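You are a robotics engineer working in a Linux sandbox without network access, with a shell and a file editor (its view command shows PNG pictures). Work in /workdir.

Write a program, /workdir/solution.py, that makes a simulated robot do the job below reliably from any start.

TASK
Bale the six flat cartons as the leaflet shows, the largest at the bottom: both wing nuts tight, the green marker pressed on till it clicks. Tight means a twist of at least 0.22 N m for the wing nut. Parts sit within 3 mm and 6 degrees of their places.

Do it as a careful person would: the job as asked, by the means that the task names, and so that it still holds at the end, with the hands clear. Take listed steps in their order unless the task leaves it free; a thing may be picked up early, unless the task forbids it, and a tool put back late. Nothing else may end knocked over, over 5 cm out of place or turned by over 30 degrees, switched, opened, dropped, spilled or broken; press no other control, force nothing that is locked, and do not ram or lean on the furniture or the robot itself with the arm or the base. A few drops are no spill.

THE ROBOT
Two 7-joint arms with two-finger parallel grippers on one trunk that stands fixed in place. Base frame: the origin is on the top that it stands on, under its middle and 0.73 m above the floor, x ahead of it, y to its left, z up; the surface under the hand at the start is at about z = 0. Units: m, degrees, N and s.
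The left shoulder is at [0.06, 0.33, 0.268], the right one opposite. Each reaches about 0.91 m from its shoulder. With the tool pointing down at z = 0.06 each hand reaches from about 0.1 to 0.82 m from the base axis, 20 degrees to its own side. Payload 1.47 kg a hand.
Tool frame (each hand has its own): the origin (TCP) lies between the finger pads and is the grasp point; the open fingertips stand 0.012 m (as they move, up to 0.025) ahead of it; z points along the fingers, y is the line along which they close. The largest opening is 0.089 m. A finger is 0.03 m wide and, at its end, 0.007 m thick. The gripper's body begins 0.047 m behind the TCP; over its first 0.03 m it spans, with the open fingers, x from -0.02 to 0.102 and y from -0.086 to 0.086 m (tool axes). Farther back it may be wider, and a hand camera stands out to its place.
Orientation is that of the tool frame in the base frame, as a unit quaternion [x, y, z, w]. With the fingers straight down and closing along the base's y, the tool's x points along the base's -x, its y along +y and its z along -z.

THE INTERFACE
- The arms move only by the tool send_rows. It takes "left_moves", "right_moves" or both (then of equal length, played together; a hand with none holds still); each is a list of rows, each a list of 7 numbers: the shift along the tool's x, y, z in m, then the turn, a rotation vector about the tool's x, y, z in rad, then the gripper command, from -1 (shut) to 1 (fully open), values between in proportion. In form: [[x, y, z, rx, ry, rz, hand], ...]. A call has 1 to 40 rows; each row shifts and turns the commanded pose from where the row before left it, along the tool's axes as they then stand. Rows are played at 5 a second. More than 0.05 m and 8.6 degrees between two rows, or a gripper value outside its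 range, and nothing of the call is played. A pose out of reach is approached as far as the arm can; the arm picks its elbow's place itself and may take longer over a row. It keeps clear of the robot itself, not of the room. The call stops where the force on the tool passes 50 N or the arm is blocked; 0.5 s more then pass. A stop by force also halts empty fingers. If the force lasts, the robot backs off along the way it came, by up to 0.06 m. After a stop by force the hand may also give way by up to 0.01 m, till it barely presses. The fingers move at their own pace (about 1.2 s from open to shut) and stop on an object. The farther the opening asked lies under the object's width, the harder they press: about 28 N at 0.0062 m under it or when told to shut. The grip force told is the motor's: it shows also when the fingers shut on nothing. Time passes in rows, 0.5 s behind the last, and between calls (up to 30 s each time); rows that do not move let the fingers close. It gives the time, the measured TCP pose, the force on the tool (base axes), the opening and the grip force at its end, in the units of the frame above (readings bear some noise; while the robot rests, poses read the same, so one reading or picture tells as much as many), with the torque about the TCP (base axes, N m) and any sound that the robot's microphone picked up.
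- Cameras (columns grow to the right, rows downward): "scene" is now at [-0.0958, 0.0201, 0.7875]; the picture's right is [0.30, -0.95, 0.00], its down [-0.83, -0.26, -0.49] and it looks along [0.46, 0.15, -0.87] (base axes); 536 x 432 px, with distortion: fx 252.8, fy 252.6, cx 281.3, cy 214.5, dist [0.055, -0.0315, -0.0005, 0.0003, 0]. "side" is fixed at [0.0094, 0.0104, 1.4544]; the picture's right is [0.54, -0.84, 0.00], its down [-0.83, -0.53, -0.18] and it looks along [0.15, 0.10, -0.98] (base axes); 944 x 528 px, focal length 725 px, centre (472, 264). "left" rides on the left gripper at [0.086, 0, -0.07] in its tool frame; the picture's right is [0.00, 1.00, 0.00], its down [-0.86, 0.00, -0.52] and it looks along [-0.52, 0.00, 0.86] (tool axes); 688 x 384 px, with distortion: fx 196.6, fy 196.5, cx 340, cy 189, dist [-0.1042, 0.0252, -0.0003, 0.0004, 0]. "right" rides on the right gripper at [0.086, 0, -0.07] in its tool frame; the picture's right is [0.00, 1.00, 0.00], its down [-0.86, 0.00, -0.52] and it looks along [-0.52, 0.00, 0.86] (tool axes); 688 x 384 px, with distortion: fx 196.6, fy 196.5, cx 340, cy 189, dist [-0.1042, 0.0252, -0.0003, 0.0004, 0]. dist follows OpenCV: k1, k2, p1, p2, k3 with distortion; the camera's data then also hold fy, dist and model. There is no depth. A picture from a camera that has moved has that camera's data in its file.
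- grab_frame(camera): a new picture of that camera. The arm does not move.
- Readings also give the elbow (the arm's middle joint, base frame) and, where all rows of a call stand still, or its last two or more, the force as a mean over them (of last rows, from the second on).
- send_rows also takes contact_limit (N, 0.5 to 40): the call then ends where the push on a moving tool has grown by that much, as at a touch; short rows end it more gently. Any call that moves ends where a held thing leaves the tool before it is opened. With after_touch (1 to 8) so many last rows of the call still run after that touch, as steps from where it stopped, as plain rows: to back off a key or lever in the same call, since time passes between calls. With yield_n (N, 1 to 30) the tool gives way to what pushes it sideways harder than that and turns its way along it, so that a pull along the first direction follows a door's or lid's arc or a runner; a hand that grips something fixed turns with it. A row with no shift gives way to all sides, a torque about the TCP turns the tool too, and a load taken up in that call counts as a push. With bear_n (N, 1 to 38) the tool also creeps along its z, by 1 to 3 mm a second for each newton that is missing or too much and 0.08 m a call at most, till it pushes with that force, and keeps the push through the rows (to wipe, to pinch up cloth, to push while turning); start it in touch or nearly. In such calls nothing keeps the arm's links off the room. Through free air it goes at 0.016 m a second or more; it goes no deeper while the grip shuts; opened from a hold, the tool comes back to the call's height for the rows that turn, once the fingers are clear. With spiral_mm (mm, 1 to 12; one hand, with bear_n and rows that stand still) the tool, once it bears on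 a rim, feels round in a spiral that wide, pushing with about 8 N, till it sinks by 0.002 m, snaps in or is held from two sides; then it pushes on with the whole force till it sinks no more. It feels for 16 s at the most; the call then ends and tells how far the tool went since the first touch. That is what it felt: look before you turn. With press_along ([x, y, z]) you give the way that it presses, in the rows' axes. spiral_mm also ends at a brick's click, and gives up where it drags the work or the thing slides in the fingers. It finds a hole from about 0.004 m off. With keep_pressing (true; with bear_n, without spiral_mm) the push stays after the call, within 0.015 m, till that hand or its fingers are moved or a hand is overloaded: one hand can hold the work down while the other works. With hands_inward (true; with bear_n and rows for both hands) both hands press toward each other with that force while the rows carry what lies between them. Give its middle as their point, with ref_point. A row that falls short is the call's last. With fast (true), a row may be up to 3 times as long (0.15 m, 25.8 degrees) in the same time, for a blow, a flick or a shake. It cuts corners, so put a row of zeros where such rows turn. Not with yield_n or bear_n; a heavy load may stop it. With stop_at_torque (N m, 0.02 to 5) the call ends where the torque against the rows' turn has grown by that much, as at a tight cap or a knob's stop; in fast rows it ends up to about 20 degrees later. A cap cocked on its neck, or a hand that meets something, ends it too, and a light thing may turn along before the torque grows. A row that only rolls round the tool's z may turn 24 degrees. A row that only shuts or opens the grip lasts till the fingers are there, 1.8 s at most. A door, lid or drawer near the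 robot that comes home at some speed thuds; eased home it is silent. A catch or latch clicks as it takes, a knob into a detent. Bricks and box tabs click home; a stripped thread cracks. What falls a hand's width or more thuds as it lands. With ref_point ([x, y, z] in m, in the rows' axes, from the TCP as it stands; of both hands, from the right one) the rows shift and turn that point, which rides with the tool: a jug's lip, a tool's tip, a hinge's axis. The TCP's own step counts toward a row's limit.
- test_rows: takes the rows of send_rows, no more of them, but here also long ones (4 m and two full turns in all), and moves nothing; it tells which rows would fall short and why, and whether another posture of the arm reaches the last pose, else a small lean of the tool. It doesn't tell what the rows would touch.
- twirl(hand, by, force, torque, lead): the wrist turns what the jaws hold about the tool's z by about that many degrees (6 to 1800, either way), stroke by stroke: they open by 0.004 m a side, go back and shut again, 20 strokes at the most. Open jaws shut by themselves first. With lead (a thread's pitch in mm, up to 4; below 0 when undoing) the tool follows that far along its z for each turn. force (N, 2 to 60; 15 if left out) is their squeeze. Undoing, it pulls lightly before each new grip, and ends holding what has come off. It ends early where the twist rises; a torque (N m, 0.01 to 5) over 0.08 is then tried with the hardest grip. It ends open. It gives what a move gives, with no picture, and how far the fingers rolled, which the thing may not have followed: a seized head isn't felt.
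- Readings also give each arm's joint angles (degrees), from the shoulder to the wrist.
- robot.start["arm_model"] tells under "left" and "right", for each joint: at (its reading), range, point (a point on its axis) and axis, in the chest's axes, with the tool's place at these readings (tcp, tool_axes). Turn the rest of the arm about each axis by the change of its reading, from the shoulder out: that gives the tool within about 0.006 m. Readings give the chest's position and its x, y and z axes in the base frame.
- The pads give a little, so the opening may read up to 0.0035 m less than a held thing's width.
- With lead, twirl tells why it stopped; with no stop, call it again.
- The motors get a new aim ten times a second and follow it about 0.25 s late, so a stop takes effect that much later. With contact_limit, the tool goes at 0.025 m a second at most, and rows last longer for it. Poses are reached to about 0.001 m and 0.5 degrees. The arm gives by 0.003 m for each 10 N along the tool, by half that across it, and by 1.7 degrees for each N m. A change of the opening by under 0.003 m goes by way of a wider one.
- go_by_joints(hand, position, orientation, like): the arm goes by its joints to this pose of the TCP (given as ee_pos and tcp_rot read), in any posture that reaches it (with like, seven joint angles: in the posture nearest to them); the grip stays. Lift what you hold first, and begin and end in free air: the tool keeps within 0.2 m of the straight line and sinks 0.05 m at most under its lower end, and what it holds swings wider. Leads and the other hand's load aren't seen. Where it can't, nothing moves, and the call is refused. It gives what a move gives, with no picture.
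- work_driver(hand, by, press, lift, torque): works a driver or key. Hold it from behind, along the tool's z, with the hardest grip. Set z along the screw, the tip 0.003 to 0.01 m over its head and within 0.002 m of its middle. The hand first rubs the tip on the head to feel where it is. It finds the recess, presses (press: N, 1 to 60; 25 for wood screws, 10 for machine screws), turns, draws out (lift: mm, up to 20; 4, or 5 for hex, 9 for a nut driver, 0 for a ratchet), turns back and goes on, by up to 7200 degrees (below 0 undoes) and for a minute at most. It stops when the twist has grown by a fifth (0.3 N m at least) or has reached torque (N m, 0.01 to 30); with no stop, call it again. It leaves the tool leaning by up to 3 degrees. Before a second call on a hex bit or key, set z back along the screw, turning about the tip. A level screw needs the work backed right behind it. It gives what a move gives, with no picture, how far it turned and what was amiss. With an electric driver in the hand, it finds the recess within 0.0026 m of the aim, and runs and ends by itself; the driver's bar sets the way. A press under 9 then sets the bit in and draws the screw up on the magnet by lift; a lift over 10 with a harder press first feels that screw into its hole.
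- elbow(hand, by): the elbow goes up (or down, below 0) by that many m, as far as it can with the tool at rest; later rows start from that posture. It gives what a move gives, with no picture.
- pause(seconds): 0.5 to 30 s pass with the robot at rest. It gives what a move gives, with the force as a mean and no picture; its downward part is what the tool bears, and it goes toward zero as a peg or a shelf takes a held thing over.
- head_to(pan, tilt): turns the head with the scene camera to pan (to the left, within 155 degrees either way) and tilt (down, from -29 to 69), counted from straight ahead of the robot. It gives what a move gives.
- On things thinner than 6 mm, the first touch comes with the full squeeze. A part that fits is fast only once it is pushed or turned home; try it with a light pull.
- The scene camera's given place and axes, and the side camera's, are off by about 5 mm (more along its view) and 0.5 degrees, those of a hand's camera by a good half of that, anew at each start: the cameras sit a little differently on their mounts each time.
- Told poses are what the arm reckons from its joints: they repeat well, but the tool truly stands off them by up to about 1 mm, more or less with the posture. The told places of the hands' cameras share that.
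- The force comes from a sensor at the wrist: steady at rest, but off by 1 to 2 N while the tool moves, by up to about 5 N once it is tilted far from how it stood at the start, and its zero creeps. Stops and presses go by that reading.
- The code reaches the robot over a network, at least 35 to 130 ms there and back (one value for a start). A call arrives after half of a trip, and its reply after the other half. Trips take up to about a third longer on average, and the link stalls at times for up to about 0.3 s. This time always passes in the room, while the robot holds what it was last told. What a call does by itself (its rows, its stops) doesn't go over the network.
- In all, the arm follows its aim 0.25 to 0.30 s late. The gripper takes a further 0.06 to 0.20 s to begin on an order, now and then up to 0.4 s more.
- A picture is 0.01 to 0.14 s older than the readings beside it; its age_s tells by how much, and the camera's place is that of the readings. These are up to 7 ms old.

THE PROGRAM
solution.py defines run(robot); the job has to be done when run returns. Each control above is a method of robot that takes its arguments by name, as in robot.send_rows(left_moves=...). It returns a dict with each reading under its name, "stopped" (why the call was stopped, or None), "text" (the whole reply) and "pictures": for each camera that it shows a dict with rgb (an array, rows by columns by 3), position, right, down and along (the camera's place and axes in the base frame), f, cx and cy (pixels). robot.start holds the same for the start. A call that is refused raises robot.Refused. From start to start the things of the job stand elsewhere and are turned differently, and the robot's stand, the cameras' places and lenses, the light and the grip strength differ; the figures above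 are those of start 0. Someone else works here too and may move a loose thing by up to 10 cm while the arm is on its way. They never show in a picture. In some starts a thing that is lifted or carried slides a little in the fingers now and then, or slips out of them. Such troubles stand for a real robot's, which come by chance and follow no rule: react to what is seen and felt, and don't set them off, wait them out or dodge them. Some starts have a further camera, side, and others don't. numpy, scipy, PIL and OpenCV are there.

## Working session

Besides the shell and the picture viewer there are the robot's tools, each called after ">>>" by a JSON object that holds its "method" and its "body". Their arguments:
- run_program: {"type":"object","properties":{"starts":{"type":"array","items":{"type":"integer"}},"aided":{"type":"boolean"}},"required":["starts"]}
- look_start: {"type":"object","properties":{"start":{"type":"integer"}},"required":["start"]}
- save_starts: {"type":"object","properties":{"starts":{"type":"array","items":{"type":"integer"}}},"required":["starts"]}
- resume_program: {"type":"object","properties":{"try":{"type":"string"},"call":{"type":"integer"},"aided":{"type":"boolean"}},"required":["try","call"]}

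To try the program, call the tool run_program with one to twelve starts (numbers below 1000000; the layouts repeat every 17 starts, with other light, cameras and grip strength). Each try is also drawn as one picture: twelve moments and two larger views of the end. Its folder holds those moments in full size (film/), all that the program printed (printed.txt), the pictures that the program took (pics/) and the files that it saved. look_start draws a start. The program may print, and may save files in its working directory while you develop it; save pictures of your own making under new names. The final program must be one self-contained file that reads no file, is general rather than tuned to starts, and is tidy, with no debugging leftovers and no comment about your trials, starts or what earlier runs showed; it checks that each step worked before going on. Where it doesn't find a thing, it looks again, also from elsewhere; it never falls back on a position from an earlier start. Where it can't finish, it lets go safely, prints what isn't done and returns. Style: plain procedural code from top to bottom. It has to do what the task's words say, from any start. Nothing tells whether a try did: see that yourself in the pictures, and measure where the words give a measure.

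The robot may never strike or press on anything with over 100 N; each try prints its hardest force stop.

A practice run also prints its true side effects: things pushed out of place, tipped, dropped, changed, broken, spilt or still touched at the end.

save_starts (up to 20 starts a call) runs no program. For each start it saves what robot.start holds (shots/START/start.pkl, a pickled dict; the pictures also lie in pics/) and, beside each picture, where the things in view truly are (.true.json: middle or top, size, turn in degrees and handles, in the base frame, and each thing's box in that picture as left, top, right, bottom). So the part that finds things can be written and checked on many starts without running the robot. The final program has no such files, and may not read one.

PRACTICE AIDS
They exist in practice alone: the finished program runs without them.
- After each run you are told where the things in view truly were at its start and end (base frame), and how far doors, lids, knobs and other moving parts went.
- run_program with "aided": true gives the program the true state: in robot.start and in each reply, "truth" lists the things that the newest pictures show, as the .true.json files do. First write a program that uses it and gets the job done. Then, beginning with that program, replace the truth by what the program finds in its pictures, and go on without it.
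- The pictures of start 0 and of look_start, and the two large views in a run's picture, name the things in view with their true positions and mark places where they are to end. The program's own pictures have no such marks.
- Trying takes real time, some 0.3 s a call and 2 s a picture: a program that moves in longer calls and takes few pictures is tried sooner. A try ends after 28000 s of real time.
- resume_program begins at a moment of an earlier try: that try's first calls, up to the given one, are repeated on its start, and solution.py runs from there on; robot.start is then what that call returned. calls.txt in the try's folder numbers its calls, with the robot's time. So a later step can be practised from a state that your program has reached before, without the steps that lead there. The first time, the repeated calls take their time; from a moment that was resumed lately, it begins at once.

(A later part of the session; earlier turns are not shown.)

View /workdir/pics/sc.png

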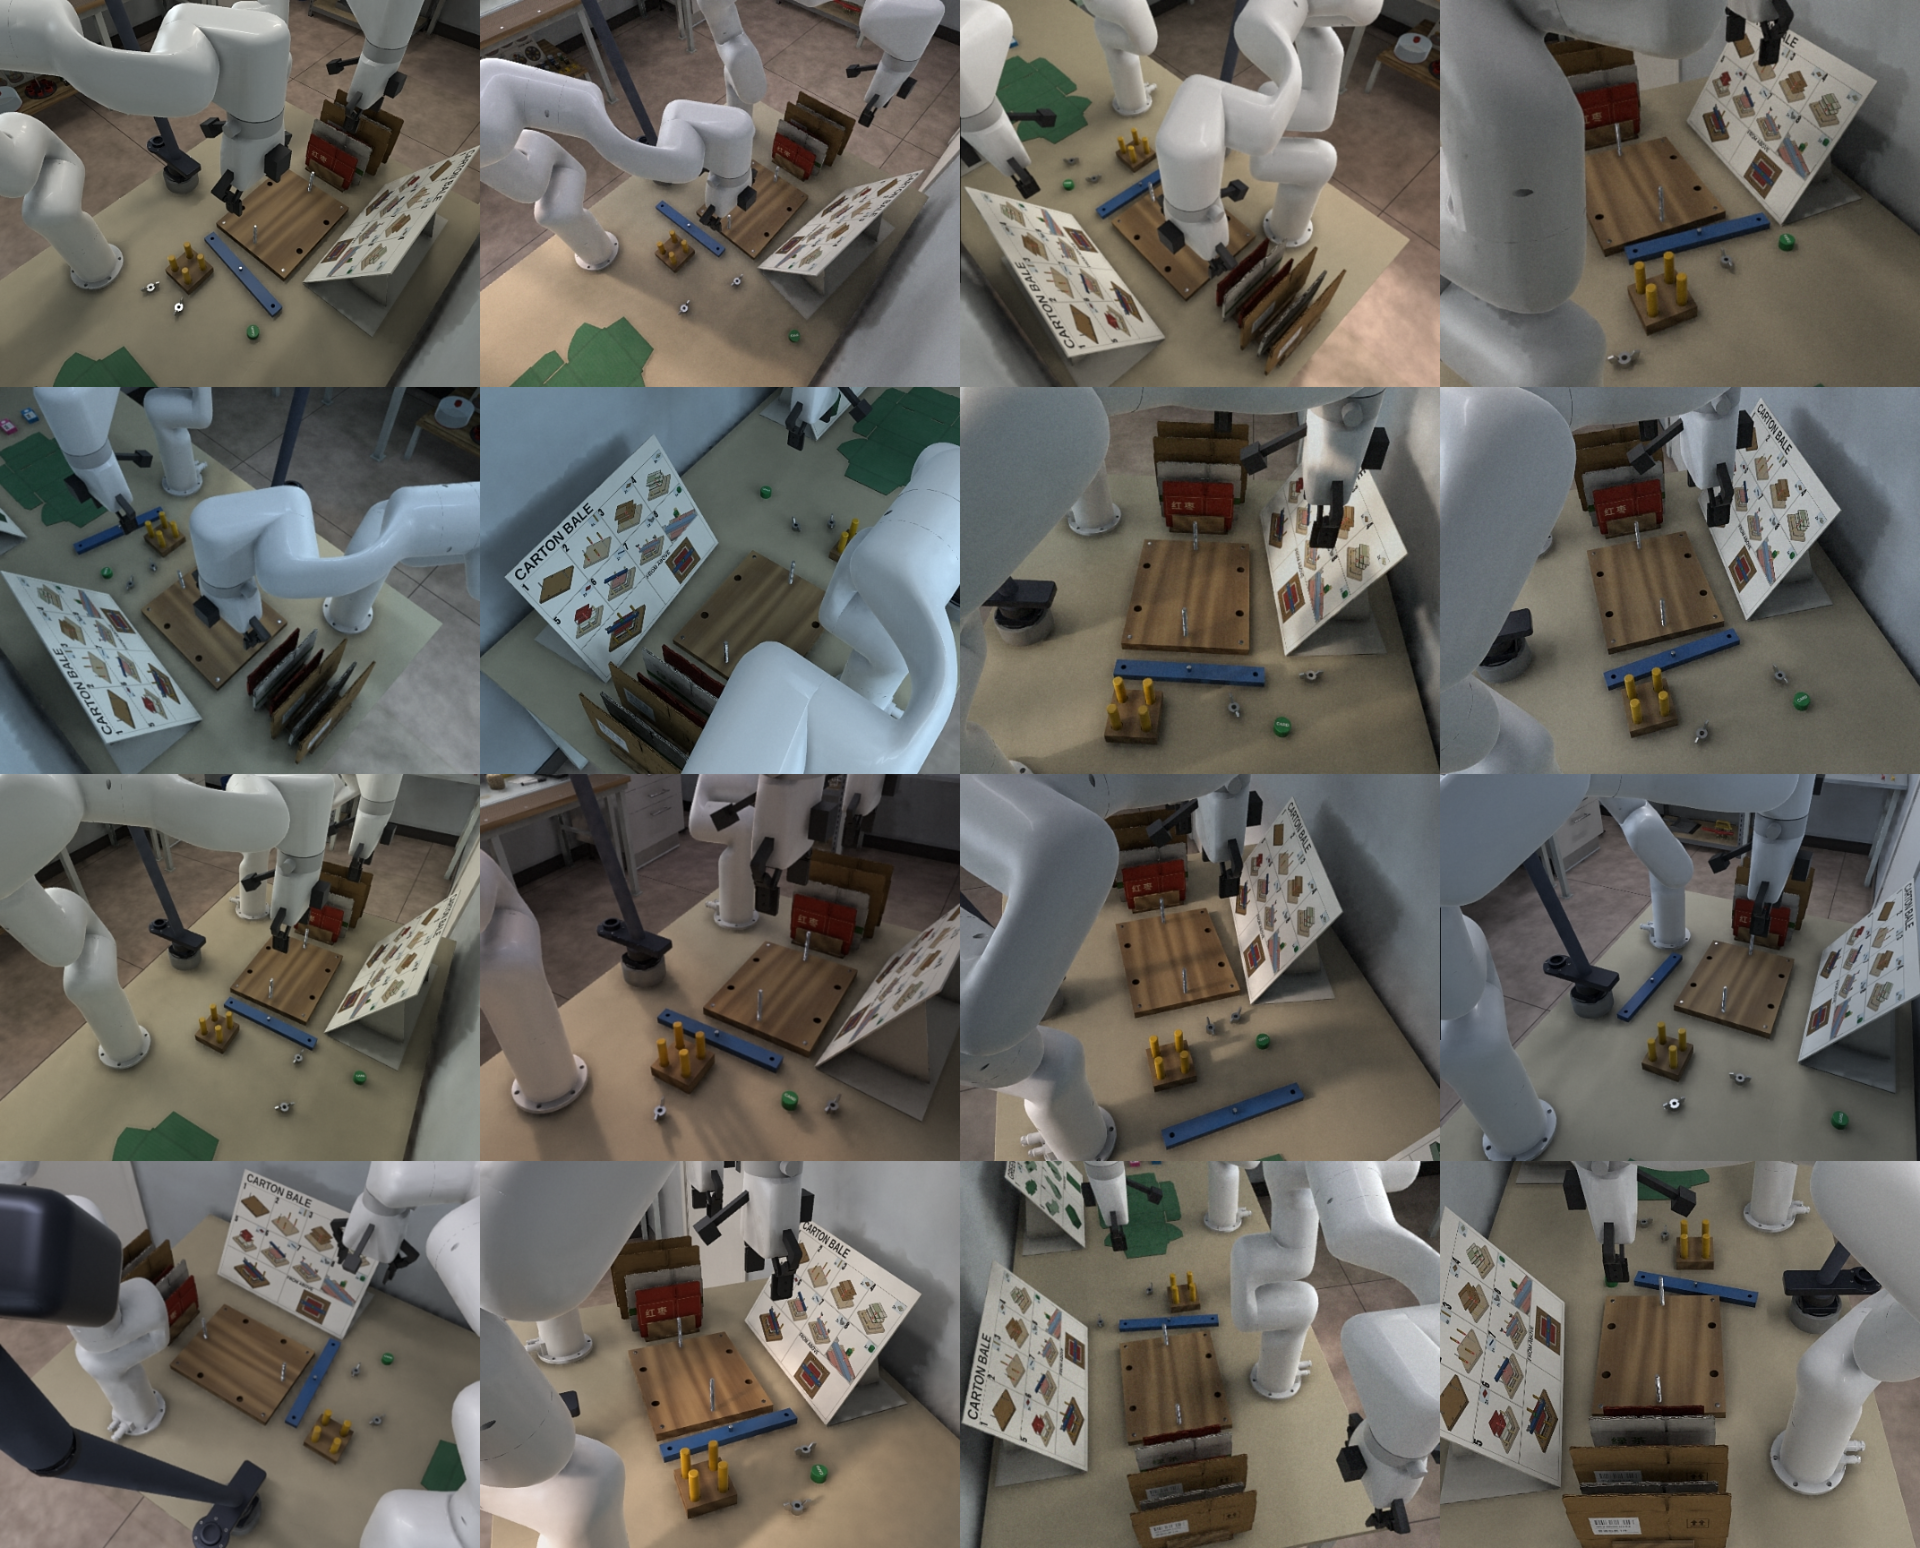

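View /workdir/pics/side0.png

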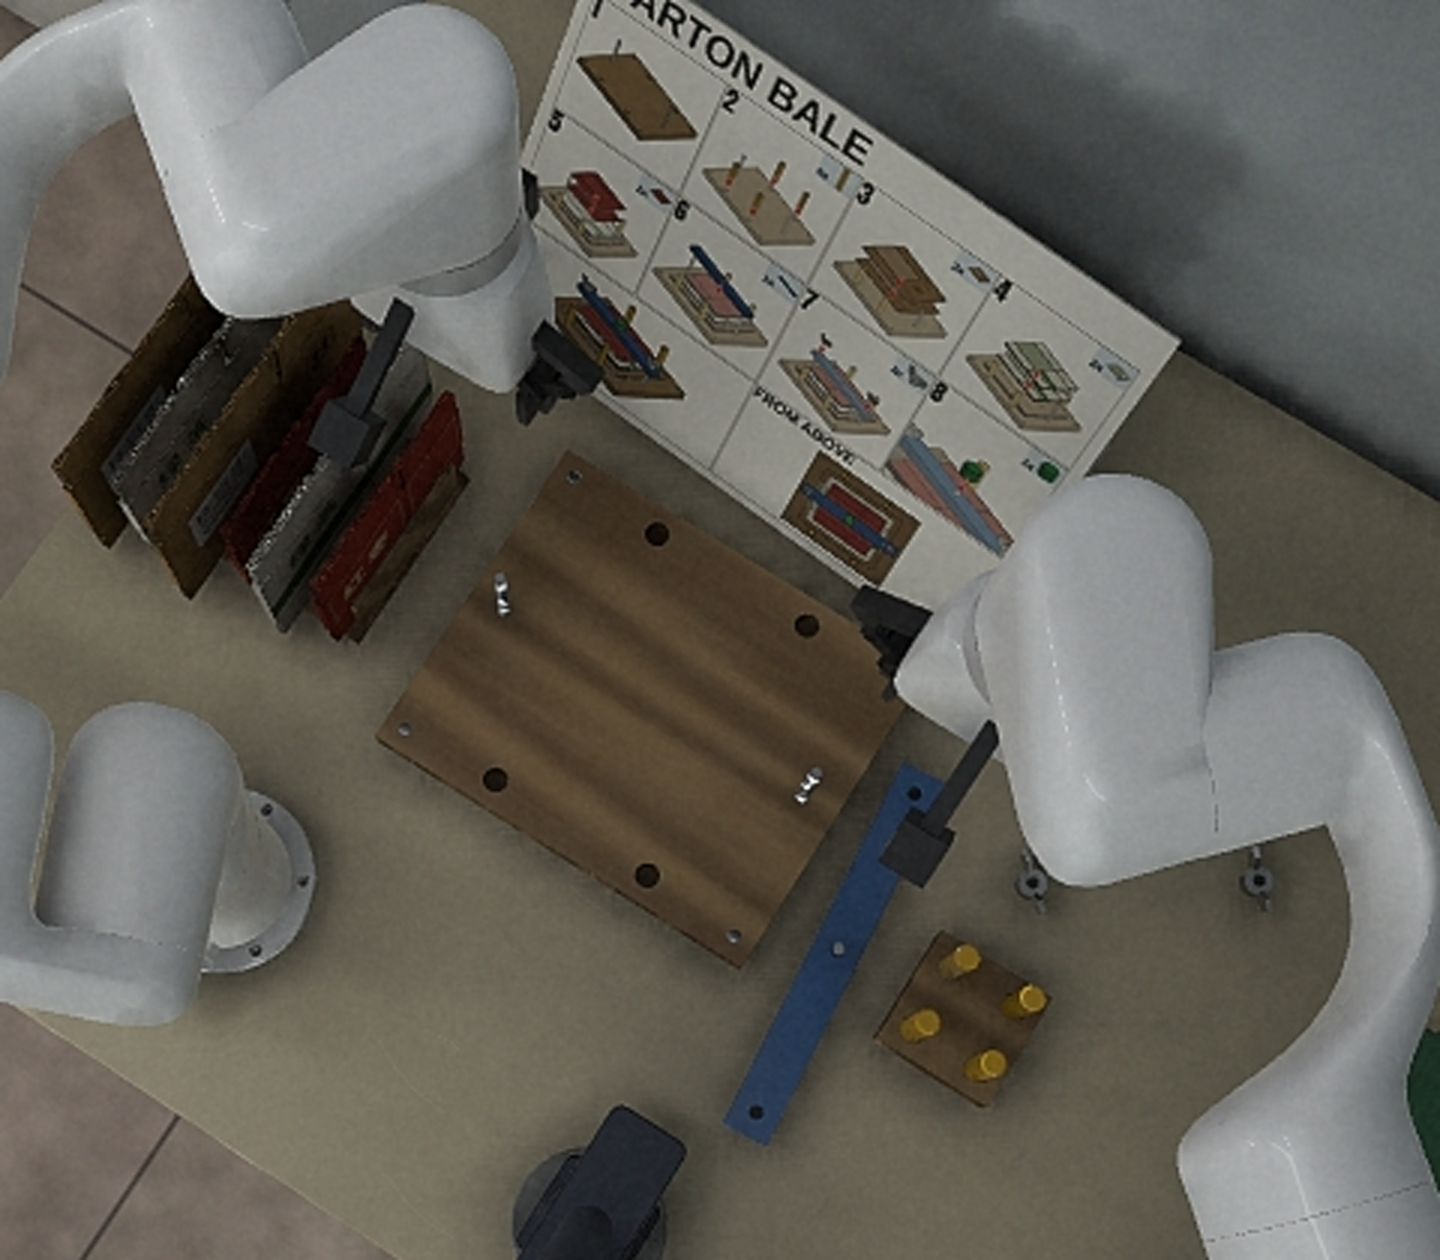

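```bash
mkdir -p /workdir/dev && cd /workdir && cat > dev/lib0.py <<'EOF'
import numpy as np, cv2, pickle
from scipy.spatial.transform import Rotation as Rot
np.set_printoptions(precision=4, suppress=True, linewidth=200)
DOWN = np.diag([-1.0, 1.0, -1.0])
S = {}
def rot(axis, deg):
    return Rot.from_euler(axis, deg, degrees=True).as_matrix()
def pose(hand):
    r = S['r']
    return np.array(r[hand + '_ee_pos']), Rot.from_quat(r[hand + '_tcp_rot']).as_matrix()
def init(robot):
    S['robot'] = robot; S['r'] = robot.start
    S['g'] = {h: (1.0 if robot.start[h+'_opening']>0.085 else (-1.0 if robot.start[h+'_grasp_force']>1 else robot.start[h+'_opening']/0.0444-1)) for h in ('left','right')}
    S['n'] = 0
def rows_to(hand, p, R, step=0.04, turn=8.0, p0=None, R0=None):
    if p0 is None: p0, R0 = pose(hand)
    p = np.asarray(p, float)
    w = Rot.from_matrix(R0.T @ R).as_rotvec()
    n = int(max(1, np.ceil(np.linalg.norm(p - p0) / step), np.ceil(np.degrees(np.linalg.norm(w)) / turn)))
    rows = []
    for i in range(n):
        Ri = R0 @ Rot.from_rotvec(w * i / n).as_matrix()
        rows.append([float(v) for v in (*(Ri.T @ (p - p0) / n), *(w / n), S['g'][hand])])
    return rows
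def send(hand, rows, **kw):
    S['r'] = S['robot'].send_rows(**{hand + '_moves': rows}, **kw)
    return S['r']
def move(hand, p, R=None, step=0.04, turn=8.0, **kw):
    if R is None: R = pose(hand)[1]
    rows = rows_to(hand, p, R, step, turn)
    while rows:
        r = send(hand, rows[:40], **kw); rows = rows[40:]
        if r['stopped']: break
    q, Q = pose(hand)
    print('move', hand, np.array(p), 'err mm', (q - p) * 1000, 'deg', np.degrees(Rot.from_matrix(Q @ R.T).as_rotvec()).round(2), 'F', r[hand + '_contact_force'], 'J', r[hand+'_joint angles'], r['stopped'], 't', r['clock'])
    return r
def grip(hand, w):
    S['g'][hand] = float(np.clip(w / 0.0444 - 1, -1, 1))
    r = send(hand, [[0, 0, 0, 0, 0, 0, S['g'][hand]]])
    print('grip', hand, w, r[hand + '_opening'], r[hand + '_grasp_force'], r[hand + '_contact_force'])
    return r
def look(cam, tag=None):
    r = S['robot'].grab_frame(camera=cam)
    pic = r['pictures'][cam]
    if tag:
        d = dict(pic); d['reply'] = {k: v for k, v in r.items() if k != 'pictures'}
        pickle.dump(d, open(f'{tag}.pkl', 'wb'))
    return pic
EOF
cat > dev/e1.py <<'EOF'
def run(robot):
    init(robot)
    r = move('right', [0.32, -0.2, 0.38], DOWN)
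    print(r['text']); print(r.keys(), r['pictures'].keys())
    Rl = rot('y', -40) @ DOWN
    n = np.array([-0.81, 0, 0.59])
    for i, (y, s) in enumerate([(0.30, 0.06), (0.12, 0.06), (0.12, -0.04), (0.30, -0.04)]):
        c = np.array([0.569, y, 0.133]) + s * np.array([0.59, 0, 0.81]) + n * 0.135
        p = c - Rl @ np.array([0.086, 0, -0.07])
        p[2] = max(p[2], 0.2)
        move('left', p, Rl)
        look('left', f'leaf{i}')
    r = robot.grab_frame(camera='scene'); print(r['text']); print(r.keys())
EOF
cat dev/lib0.py dev/e1.py > solution.py
```

```text
(no output)
```

>>> {"method": "run_program", "body": {"starts": [0], "aided": true}}

```text
start 0: the program ran to its end; ended at 9 s after 10 calls; force stops 0; side effects: none; picture: runs/002_start0/film.png
truly, at the start (base frame, m): guide post middle [0.221, -0.111, 0.043], turned 90.0 degrees; guide post middle [0.269, -0.111, 0.043], turned 90.0 degrees; guide post middle [0.221, -0.159, 0.043], turned 90.0 degrees; guide post middle [0.269, -0.159, 0.043], turned 90.0 degrees; large flat carton middle [0.315, 0.522, 0.098], turned 0.0 degrees; large flat carton middle [0.315, 0.454, 0.098], turned 0.0 degrees; medium flat carton middle [0.315, 0.492, 0.086], turned 0.0 degrees; medium flat carton middle [0.315, 0.39, 0.086], turned 0.0 degrees; small flat carton middle [0.315, 0.424, 0.073], turned 0.0 degrees; small flat carton middle [0.315, 0.356, 0.073], turned 0.0 degrees; press bar middle [0.239, -0.042, 0.014], turned 5.0 degrees; wing nut middle [0.348, -0.128, 0.012], turned -134.0 degrees; wing nut middle [0.431, -0.255, 0.012], turned -138.0 degrees; bale marker middle [0.528, -0.097, 0.009], turned -40.0 degrees; leaflet middle [0.569, 0.198, 0.133], turned -95.0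 degrees
truly, at the end (base frame, m): guide post middle [0.221, -0.111, 0.043], turned 90.0 degrees; guide post middle [0.269, -0.111, 0.043], turned 90.0 degrees; guide post middle [0.221, -0.159, 0.043], turned 90.0 degrees; guide post middle [0.269, -0.159, 0.043], turned 90.0 degrees; large flat carton middle [0.315, 0.522, 0.098], turned 0.0 degrees; large flat carton middle [0.315, 0.454, 0.098], turned 0.0 degrees; medium flat carton middle [0.315, 0.492, 0.086], turned 0.0 degrees; medium flat carton middle [0.315, 0.39, 0.086], turned 0.0 degrees; small flat carton middle [0.315, 0.424, 0.073], turned 0.0 degrees; small flat carton middle [0.315, 0.356, 0.073], turned 0.0 degrees; press bar middle [0.239, -0.042, 0.014], turned 5.0 degrees; wing nut middle [0.348, -0.128, 0.012], turned -134.0 degrees; wing nut middle [0.431, -0.255, 0.012], turned -138.0 degrees; bale marker middle [0.528, -0.097, 0.009], turned -40.0 degrees; leaflet middle [0.58, 0.191, 0.133], turned -95.0 degrees; green return box lid flap middle [0.33, -0.375, 0.002], turned to -0.0 degrees (shut 90.0, open 0.0)
truly, parts that move: green return box lid flap turns from 90 (shut) to 0 (open) degrees: -0 at the start, -0 to -0 on the way, -0 at the end
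move right [ 0.32 -0.2   0.38] err mm [-0.7 -0.4  0. ] deg [ 0.    0.23 -0.34] F [0.0, 0.3, 0.1] J [38.2, -35.5, -7.6, 123.0, -4.3, 92.3, -147.9] None t 1.8
clock: 1.8
left_ee_pos: [0.3486, 0.3049, 0.3652]
left_tcp_rot: [-0.001, 1.0, 0.0, -0.001]
left_contact_force: [0.4, -0.2, 0.4]
left_moment: [0.03, 0.05, 0.0]
left_opening: 0.0888
left_grasp_force: 0.0
left_joint angles: [66.2, -50.1, -35.0, 124.2, -26.4, 99.2, -142.5]
left_elbow: [0.008, 0.5232, 0.4888]
right_ee_pos: [0.3193, -0.2004, 0.38]
right_tcp_rot: [0.003, 1.0, 0.0, -0.002]
right_contact_force: [0.0, 0.3, 0.1]
right_moment: [-0.04, 0.0, 0.0]
right_opening: 0.0888
right_grasp_force: 0.2
right_joint angles: [38.2, -35.5, -7.6, 123.0, -4.3, 92.3, -147.9]
right_elbow: [-0.0359, -0.414, 0.5371]
right joints allow a turn about the tool's z of: [360.0, -110.0]
chest position: [-0.0, -0.0001, 0.268]
chest axes: [[1.0, -0.0001, 0.0], [0.0001, 1.0, 0.0], [0.0, 0.0, 1.0]]
head pan, tilt: [17.4, 60.9]
dict_keys(['stopped', 'text', 'clock', 'left_ee_pos', 'left_tcp_rot', 'left_contact_force', 'left_moment', 'left_opening', 'left_grasp_force', 'left_joint angles', 'left_elbow', 'right_ee_pos', 'right_tcp_rot', 'right_contact_force', 'right_moment', 'right_opening', 'right_grasp_force', 'right_joint angles', 'right_elbow', "right joints allow a turn about the tool's z of", 'chest position', 'chest axes', 'head pan, tilt', 'truth', 'pictures']) dict_keys([])
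move left [0.6059 0.3    0.2629] err mm [ 0.375  -0.6    -0.1066] deg [-0.04  0.12  0.11] F [0.1, 0.6, 0.2] J [81.8, -26.3, -75.9, 130.8, -65.0, 26.6, -129.3] None t 4.0
move left [0.6059 0.12   0.2629] err mm [-0.825   0.      1.0934] deg [ 0.12 -0.24 -0.32] F [-0.2, 1.0, 0.7] J [124.6, -8.1, -99.8, 122.5, -54.1, 27.5, -115.4] None t 5.7
move left [0.5469 0.12   0.2   ] err mm [-0.125 -0.3   -0.8  ] deg [-0.08  0.12  0.22] F [-0.2, 1.2, 0.3] J [101.8, -5.6, -77.2, 134.6, -68.1, 21.5, -97.3] None t 7.0
move left [0.5469 0.3    0.2   ] err mm [-0.325  0.2   -0.5  ] deg [-0.28  0.12 -0.23] F [-0.2, 1.0, -0.1] J [74.3, -31.5, -73.6, 143.3, -86.0, 24.4, -112.5] None t 8.7
taken
dict_keys(['stopped', 'text', 'taken', 'truth', 'pictures'])
```

```bash
cd /workdir; ls runs/002_start0 runs/002_start0/*/; cat runs/002_start0/calls.txt; python3 -c "
import pickle,numpy as np,cv2
ims=[]
for i in range(4):
    p=pickle.load(open(f'runs/002_start0/leaf{i}.pkl','rb'))
    ims.append(cv2.resize(p['rgb'][::-1,::-1],None,fx=1.5,fy=1.5,interpolation=cv2.INTER_CUBIC))
g=np.vstack([np.hstack(ims[:2]),np.hstack(ims[:1:-1])])
cv2.imwrite('pics/leaf.png',g[...,::-1])
"
```

```text
runs/002_start0:
calls.txt
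film
film.png
leaf0.pkl
leaf1.pkl
leaf2.pkl
leaf3.pkl
pics
printed.txt
solution.py

runs/002_start0/film/:
00_0s.png
01_0s.png
02_6s.png
03_6s.png
04_6s.png
05_6s.png
06_9s.png
07_9s.png
08_9s.png
09_9s.png
10_9s.png
11_9s.png

runs/002_start0/pics/:
000_left.json
000_left.png
000_right.json
000_right.png
000_scene.json
000_scene.png
000_side.json
000_side.png
003_left.json
003_left.png
006_left.json
006_left.png
008_left.json
008_left.png
010_left.json
010_left.png
011_scene.json
011_scene.png
1 1.8 s send_rows
2 4.0 s send_rows
3 4.1 s grab_frame
4 5.7 s send_rows
5 5.8 s grab_frame
6 7.0 s send_rows
7 7.1 s grab_frame
8 8.7 s send_rows
9 8.8 s grab_frame
10 8.9 s grab_frame
```

View /workdir/pics/leaf.png

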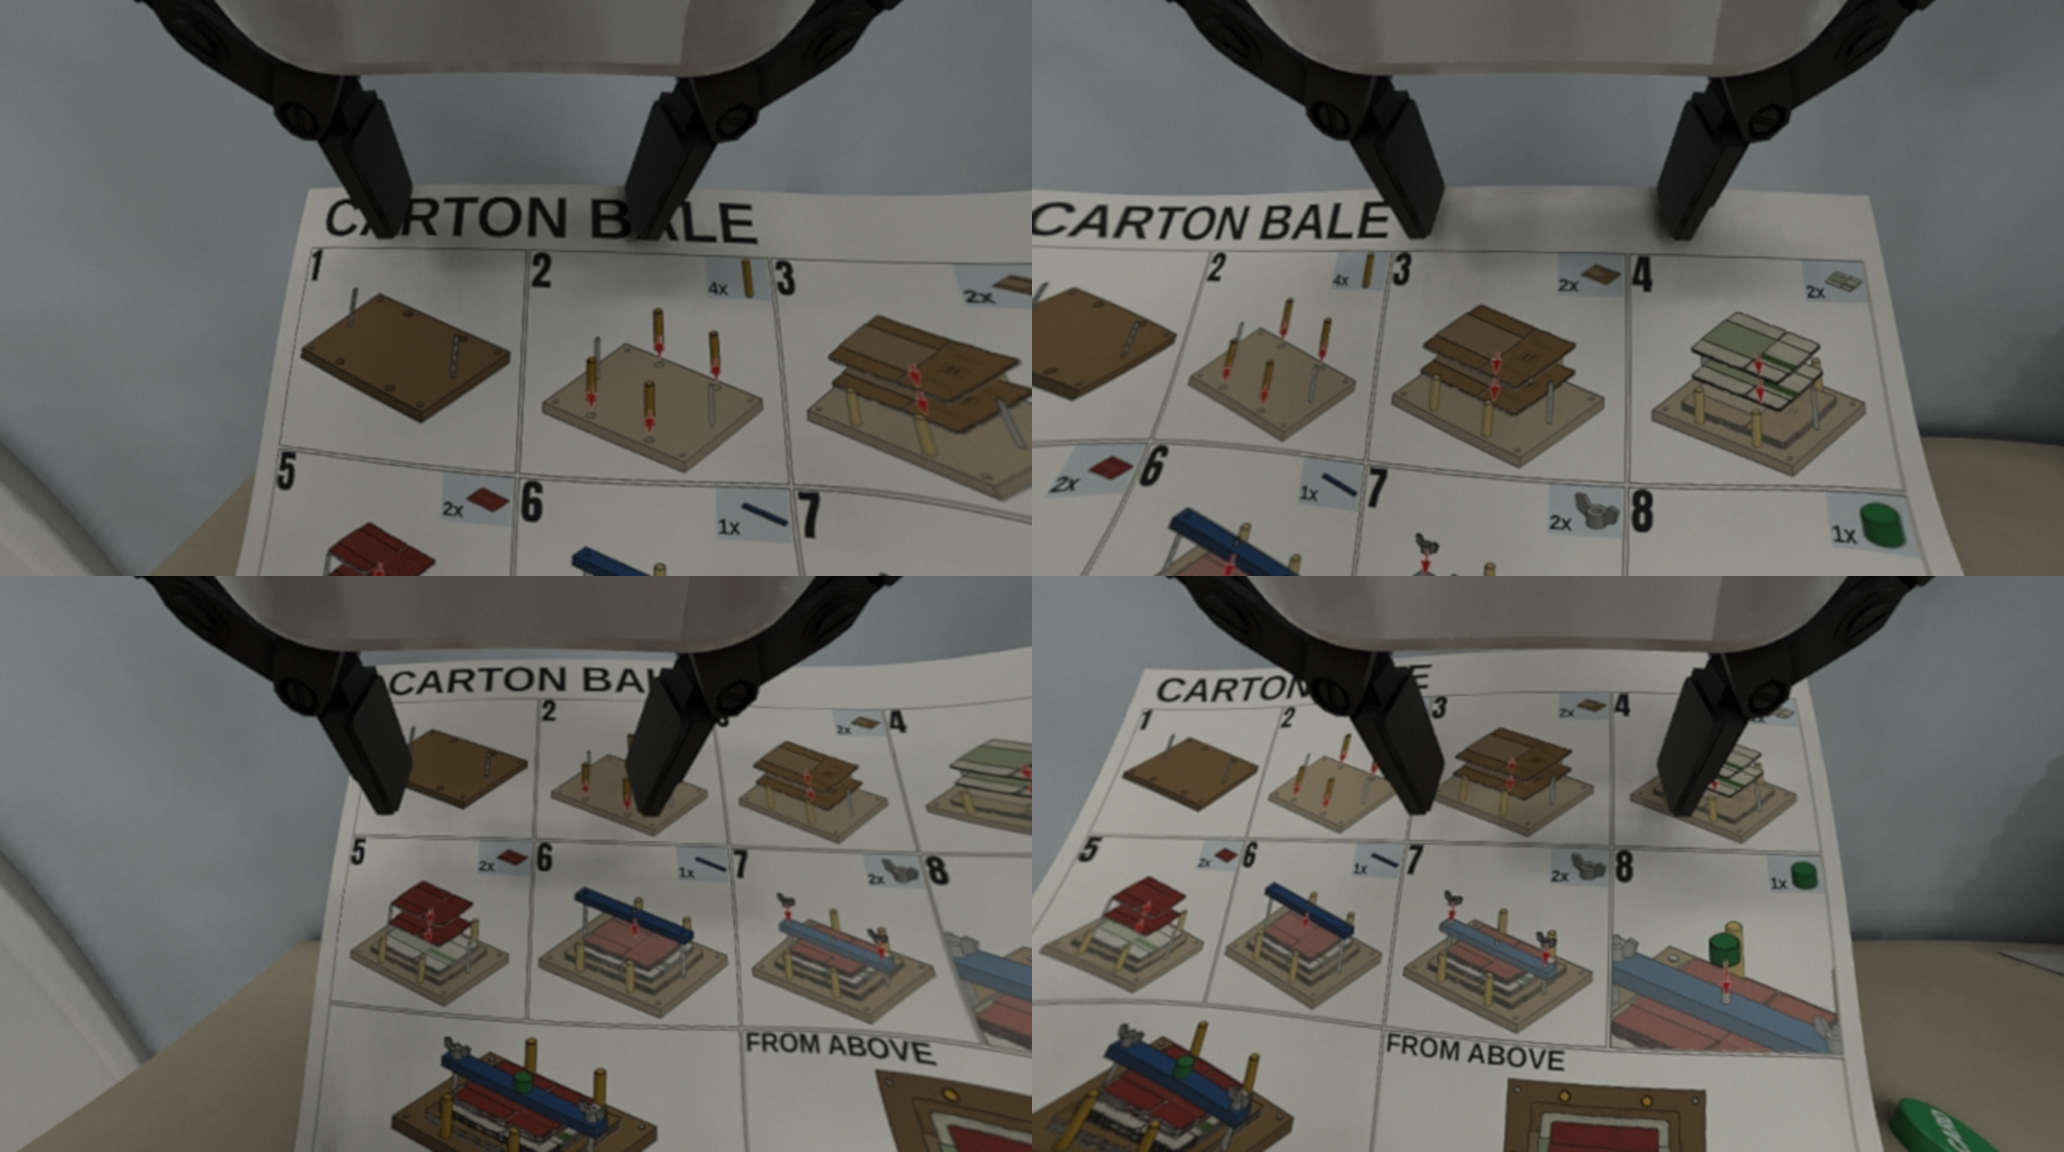

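View /workdir/runs/002_start0/film.png

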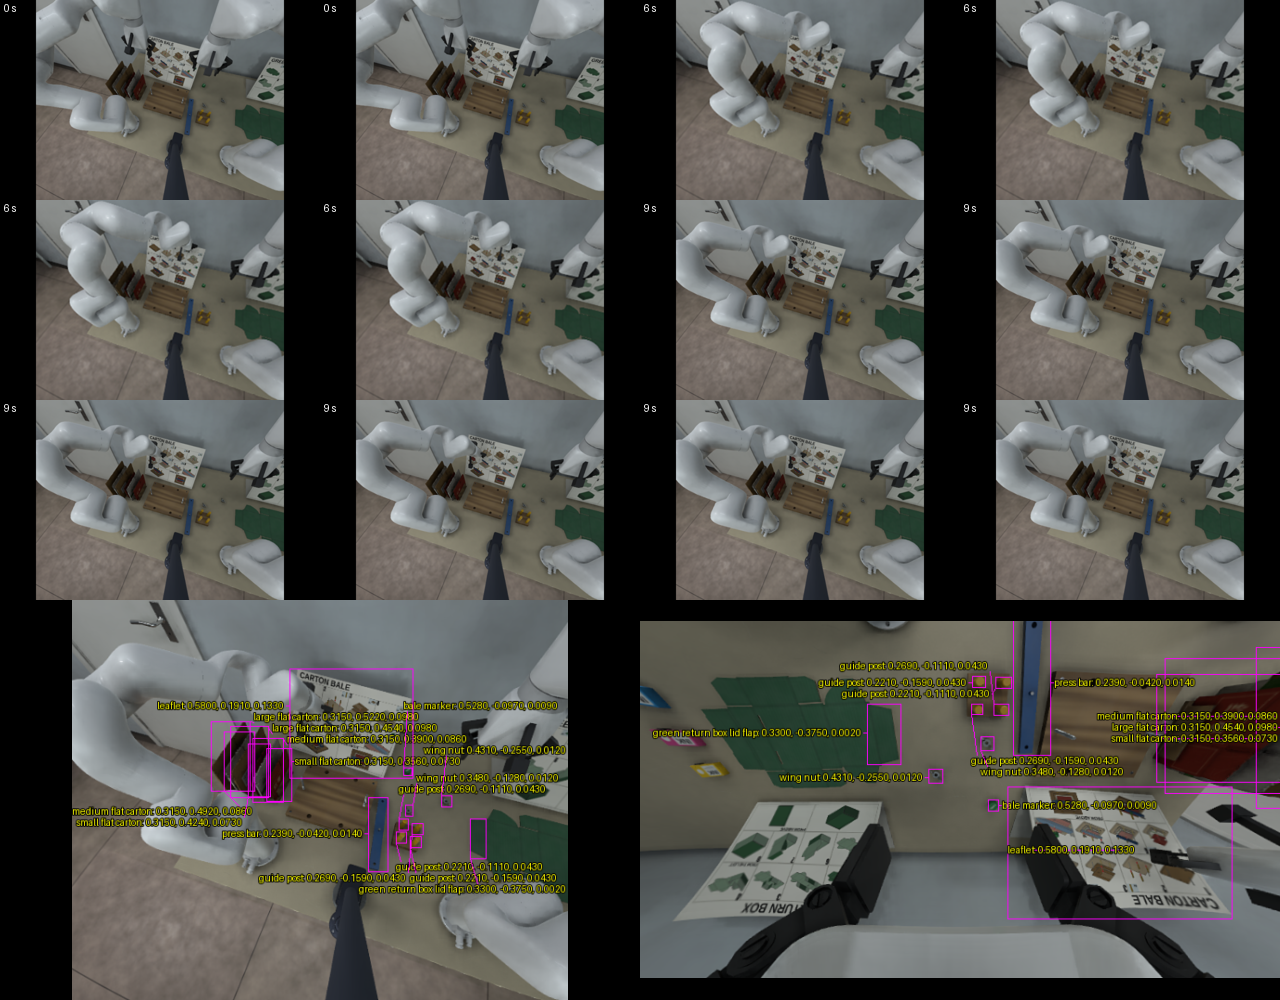

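```bash
cd /workdir; cat > dev/e2.py <<'EOF'
CAM = np.array([0.086, 0, -0.07])
def run(robot):
    init(robot)
    move('left', [0.40, 0.44, 0.36], DOWN); look('left', 'rack0')
    move('left', [0.30, 0.44, 0.28], DOWN); look('left', 'rack1')
    move('left', [0.30, 0.52, 0.24], DOWN); look('left', 'rack2')
    move('left', [0.30, 0.36, 0.24], DOWN); look('left', 'rack3')
    move('left', [0.30, 0.55, 0.36], DOWN)
    i = 0
    for yaw, dz, d in [(0, 0.22, 0), (0, 0.12, 0), (60, 0.15, 0), (0, 0.2, .0), (-60, 0.15, 0), (-120, 0.15, 0), (-180, 0.2, 0), (-90, 0.25, 0)]:
        R = rot('z', yaw) @ DOWN
        move('right', [0.315, 0.13, dz], R); look('right', f'board{i}'); i += 1
    for j, (p, yaw) in enumerate([([0.30, -0.14, 0.25], 0), ([0.27, -0.135, 0.12], 0), ([0.348, -0.128, 0.05], 0), ([0.348, -0.128, 0.05], -44), ([0.348, -0.128, 0.05], -134), ([0.42, -0.128, 0.05], 0), ([0.53, -0.11, 0.05], -20), ([0.24, -0.042, 0.12], -90),([0.24, -0.042, 0.06], 0)]):
        R = rot('z', yaw) @ DOWN
        q = pose('right')[0]
        move('right', [q[0], q[1], max(q[2], 0.13)])
        move('right', [p[0], p[1], max(p[2], 0.13)], R)
        move('right', p, R); look('right', f'part{j}')
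    for w in (0.06, 0.04, 0.02, 0.01, 0.0):
        grip('right', w)
    look('right', 'closed')
EOF
cat dev/lib0.py dev/e2.py > solution.py
```

```text
(no output)
```

>>> {"method": "run_program", "body": {"starts": [0]}}

```text
start 0: the program ran to its end; ended at 72 s after 67 calls; force stops 0; side effects: none; picture: runs/003_start0/film.png
truly, at the start (base frame, m): guide post middle [0.221, -0.111, 0.043], turned 90.0 degrees; guide post middle [0.269, -0.111, 0.043], turned 90.0 degrees; guide post middle [0.221, -0.159, 0.043], turned 90.0 degrees; guide post middle [0.269, -0.159, 0.043], turned 90.0 degrees; large flat carton middle [0.315, 0.522, 0.098], turned 0.0 degrees; large flat carton middle [0.315, 0.454, 0.098], turned 0.0 degrees; medium flat carton middle [0.315, 0.492, 0.086], turned 0.0 degrees; medium flat carton middle [0.315, 0.39, 0.086], turned 0.0 degrees; small flat carton middle [0.315, 0.424, 0.073], turned 0.0 degrees; small flat carton middle [0.315, 0.356, 0.073], turned 0.0 degrees; press bar middle [0.239, -0.042, 0.014], turned 5.0 degrees; wing nut middle [0.348, -0.128, 0.012], turned -134.0 degrees; wing nut middle [0.431, -0.255, 0.012], turned -138.0 degrees; bale marker middle [0.528, -0.097, 0.009], turned -40.0 degrees; leaflet middle [0.569, 0.198, 0.133], turned -95.0 degrees
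truly, at the end (base frame, m): guide post middle [0.221, -0.111, 0.043], turned 90.0 degrees; guide post middle [0.269, -0.111, 0.043], turned 90.0 degrees; guide post middle [0.221, -0.159, 0.043], turned 90.0 degrees; guide post middle [0.269, -0.159, 0.043], turned 90.0 degrees; large flat carton middle [0.315, 0.522, 0.098], turned 0.0 degrees; large flat carton middle [0.315, 0.454, 0.098], turned 0.0 degrees; medium flat carton middle [0.315, 0.492, 0.086], turned 0.0 degrees; medium flat carton middle [0.315, 0.39, 0.086], turned 0.0 degrees; small flat carton middle [0.315, 0.424, 0.073], turned 0.0 degrees; small flat carton middle [0.315, 0.356, 0.073], turned 0.0 degrees; press bar middle [0.239, -0.042, 0.014], turned 5.0 degrees; wing nut middle [0.348, -0.128, 0.012], turned -134.0 degrees; wing nut middle [0.431, -0.255, 0.012], turned -138.0 degrees; bale marker middle [0.528, -0.097, 0.009], turned -40.0 degrees; green return box lid flap middle [0.33, -0.375, 0.002], turned to -0.0 degrees (shut 90.0, open 0.0); leaflet middle [0.569, 0.198, 0.133], turned -95.0 degrees
truly, parts that move: green return box lid flap turns from 90 (shut) to 0 (open) degrees: -0 at the start, -0 to -0 on the way, -0 at the end; green return box lid turns from 90 (shut) to 0 (open) degrees: -0 at the start, -0 to -0 on the way, -0 at the end; green return box left lid wing turns from 90 (shut) to 0 (open) degrees: 0 at the start, 0 to 0 on the way, 0 at the end; green return box right lid wing turns from 90 (shut) to 0 (open) degrees: 0 at the start, 0 to 0 on the way, 0 at the end
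.4, -6.3, 44.8, -96.4] None t 41.4
move right [ 0.348 -0.128  0.13 ] err mm [-0.2  0.2  0.7] deg [-0.19  0.17 -0.1 ] F [-0.2, 0.1, -0.2] J [39.7, -14.2, -4.7, 149.1, -1.6, 45.2, -9.5] None t 44.4
move right [ 0.348 -0.128  0.05 ] err mm [ 0.9 -0.2  0.1] deg [-0.11 -0.04 -0.1 ] F [0.0, 0.1, 0.1] J [39.5, -1.2, -4.5, 153.0, -0.4, 28.3, -10.6] None t 45.6
move right [ 0.3489 -0.1282  0.13  ] err mm [-0.8 -0.8 -0.6] deg [ 0.09 -0.21  0.  ] F [0.0, -0.1, 0.1] J [38.8, -14.3, -3.8, 149.6, -1.6, 44.5, -9.6] None t 46.7
move right [ 0.42  -0.128  0.13 ] err mm [0.5 0.  0.6] deg [-0.23  0.11  0.  ] F [-0.2, 0.1, -0.1] J [45.1, -2.6, -15.8, 137.1, -1.1, 45.6, -149.8] None t 50.7
move right [ 0.42  -0.128  0.05 ] err mm [ 0.3 -0.2 -1.2] deg [ 0.46  0.11 -0.23] F [0.2, 0.3, 0.3] J [49.9, 9.0, -20.2, 140.7, 6.8, 30.9, -155.7] None t 51.9
move right [ 0.4203 -0.1282  0.13  ] err mm [-1.4  0.5  0. ] deg [-0.   -0.23 -0.  ] F [-0.1, 0.0, -0.2] J [49.8, -3.2, -20.5, 137.8, -1.2, 44.9, -149.6] None t 53.2
move right [ 0.53 -0.11  0.13] err mm [1.  0.3 0. ] deg [-0.3   0.29  0.19] F [0.0, 0.2, -0.4] J [45.0, 17.2, -21.3, 113.2, 7.8, 51.4, -140.6] None t 54.4
move right [ 0.53 -0.11  0.05] err mm [-0.2  0.6 -0.7] deg [-0.04 -0.23 -0.15] F [0.1, 0.0, -0.1] J [44.3, 25.5, -19.9, 116.9, 13.1, 39.5, -143.7] None t 55.6
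move right [ 0.5298 -0.1094  0.13  ] err mm [-0.2  0.1  0.5] deg [-0.04 -0.23  0.  ] F [-0.3, 0.2, -0.6] J [45.2, 16.5, -21.3, 114.2, 7.4, 50.3, -139.9] None t 56.9
move right [ 0.24  -0.042  0.13 ] err mm [-0.3 -1.4  2.4] deg [ 0.24  0.4  -0.08] F [0.0, 0.0, -0.3] J [63.3, -17.3, -5.7, 151.6, -1.8, 45.6, -30.8] None t 59.3
move right [ 0.24  -0.042  0.12 ] err mm [ 0.1 -0.3 -0.1] deg [-0.08 -0.24 -0.  ] F [-0.2, 0.3, -0.3] J [63.2, -15.4, -5.2, 152.3, -2.3, 43.0, -30.1] None t 60.2
move right [ 0.2401 -0.0423  0.13  ] err mm [ 0.3  0.3 -0.4] deg [0. 0. 0.] F [-0.1, 0.2, -0.2] J [63.1, -16.7, -5.1, 151.6, -2.4, 44.9, -30.1] None t 61.0
move right [ 0.24  -0.042  0.13 ] err mm [0.1 0.4 0. ] deg [0.11 0.11 0.46] F [-0.1, 0.2, -0.1] J [76.4, -17.4, -18.7, 151.4, -7.6, 45.4, -116.6] None t 64.1
move right [ 0.24  -0.042  0.06 ] err mm [ 0.6 -0.1 -0.6] deg [-0.34  0.   -0.11] F [-0.1, 0.2, -0.3] J [77.1, -5.3, -19.7, 155.0, -3.9, 30.3, -119.0] None t 65.1
grip right 0.06 0.06 0.0 [0.0, 0.2, -0.2]
grip right 0.04 0.0401 0.1 [0.0, 0.2, -0.3]
grip right 0.02 0.0199 0.0 [-0.1, 0.2, -0.2]
grip right 0.01 0.0101 0.1 [-0.1, 0.2, -0.3]
grip right 0.0 0.0 22.9 [-0.1, 0.2, -0.2]
```

```bash
cd /workdir; cat > dev/mont.py <<'EOF'
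import sys,pickle,numpy as np,cv2
# usage: mont.py out cols scale [crop=x0,y0,x1,y1] files...
out,cols,sc=sys.argv[1],int(sys.argv[2]),float(sys.argv[3]); fs=sys.argv[4:]; crop=None
if fs[0].startswith('crop='): crop=[int(v) for v in fs[0][5:].split(',')]; fs=fs[1:]
ims=[]
for f in fs:
    im=pickle.load(open(f,'rb'))['rgb'][...,::-1] if f.endswith('.pkl') else cv2.imread(f)
    if crop: im=im[crop[1]:crop[3],crop[0]:crop[2]]
    im=cv2.resize(np.ascontiguousarray(im),None,fx=sc,fy=sc,interpolation=cv2.INTER_CUBIC if sc>1 else cv2.INTER_AREA)
    cv2.putText(im,f.split('/')[-1][:-4],(3,12),0,0.45,(0,255,255),1); ims.append(im)
H=max(i.shape[0] for i in ims); W=max(i.shape[1] for i in ims)
ims=[cv2.copyMakeBorder(i,0,H-i.shape[0],0,W-i.shape[1],0) for i in ims]
while len(ims)%cols: ims.append(np.zeros_like(ims[0]))
cv2.imwrite('/workdir/pics/'+out+'.png',np.vstack([np.hstack(ims[i:i+cols]) for i in range(0,len(ims),cols)]))
EOF
R=runs/003_start0; head -14 $R/printed.txt | cut -c1-200; python3 dev/mont.py m 2 1 $R/rack{0,1,2,3}.pkl $R/board{0,1,2,5}.pkl;  python3 dev/mont.py m2 2 1 $R/part{0,1,2,3,4,6,7}.pkl $R/closed.pkl
```

```text
move left [0.4  0.44 0.36] err mm [ 0.3  0.2 -0.2] deg [-0.23  0.23  0.11] F [0.3, 0.3, 0.5] J [65.6, -51.5, -49.7, 114.4, -37.3, 101.8, -159.5] None t 1.4
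move left [0.3  0.44 0.28] err mm [ 0.6 -0.4 -0.9] deg [ 0.11 -0.34  0.  ] F [0.8, -0.2, 0.1] J [48.6, -70.9, -41.7, 140.7, -40.0, 100.9, -156.8] None t 3.0
move left [0.3  0.52 0.24] err mm [0.2 1.1 0.8] deg [0.11 0.   0.  ] F [0.7, 0.1, -0.1] J [45.0, -75.4, -52.2, 139.3, -51.4, 101.3, -166.8] None t 4.3
move left [0.3  0.36 0.24] err mm [-0.6 -0.5 -0.5] deg [ 0.23  0.   -0.11] F [0.3, 0.3, 0.3] J [53.0, -69.0, -39.8, 150.6, -36.9, 92.4, -145.4] None t 6.1
move left [0.3  0.55 0.36] err mm [ 0.3  1.3 -0.3] deg [-0.23 -0.11 -0.11] F [0.1, -0.1, 0.3] J [57.7, -72.5, -42.9, 116.4, -48.1, 119.4, -166.8] None t 8.0
move right [0.315 0.13  0.22 ] err mm [-0.2  0.3 -0.6] deg [0. 0. 0.] F [-0.4, 0.0, -0.3] J [49.2, 11.4, 12.9, 104.6, -2.8, 64.4, -117.0] None t 9.8
move right [0.315 0.13  0.12 ] err mm [-0.1 -0.9  0.5] deg [ 0.    0.11 -0.11] F [-0.3, -0.2, 0.0] J [48.8, 18.1, 13.0, 112.9, -5.1, 49.6, -115.3] None t 11.1
move right [0.315 0.13  0.15 ] err mm [0.4 0.4 0.2] deg [ 0.11 -0.2  -0.16] F [-0.1, -0.1, 0.3] J [42.5, 16.1, 20.0, 111.0, -6.9, 53.7, -174.0] None t 13.4
move right [0.315 0.13  0.2  ] err mm [0.2 0.1 0.2] deg [0.11 0.   0.  ] F [-0.1, 0.3, -0.3] J [46.9, 12.4, 15.2, 106.7, -3.6, 61.3, -116.4] None t 15.7
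move right [0.315 0.13  0.15 ] err mm [-0.8 -0.1 -1.2] deg [-0.26  0.02  0.1 ] F [0.1, 0.3, 0.0] J [51.9, 15.7, 9.9, 110.9, -3.3, 54.0, -56.7] None t 18.0
move right [0.315 0.13  0.15 ] err mm [ 0.1 -0.3  0.4] deg [-0.27  0.24  0.1 ] F [0.0, 0.1, 0.1] J [60.8, 15.5, 0.1, 110.5, 0.1, 54.4, 0.8] None t 20.3
move right [0.315 0.13  0.2  ] err mm [0.2 0.3 1.2] deg [0.23 0.   0.11] F [0.2, 0.3, 0.0] J [65.3, 11.9, -4.7, 106.8, 1.2, 61.1, 60.0] None t 22.6
move right [0.315 0.13  0.25 ] err mm [ 0.3 -0.8  0.2] deg [ 0.   -0.32 -0.16] F [-0.2, 0.2, 0.1] J [57.1, 9.8, 4.3, 101.3, -1.1, 68.8, -28.2] None t 25.6
move right [0.3153 0.1292 0.2502] err mm [-0.1  0.2  0. ] deg [0. 0. 0.] F [0.0, 0.1, -0.1] J [57.1, 9.9, 4.3, 101.3, -1.1, 68.8, -28.0] None t 26.5
```

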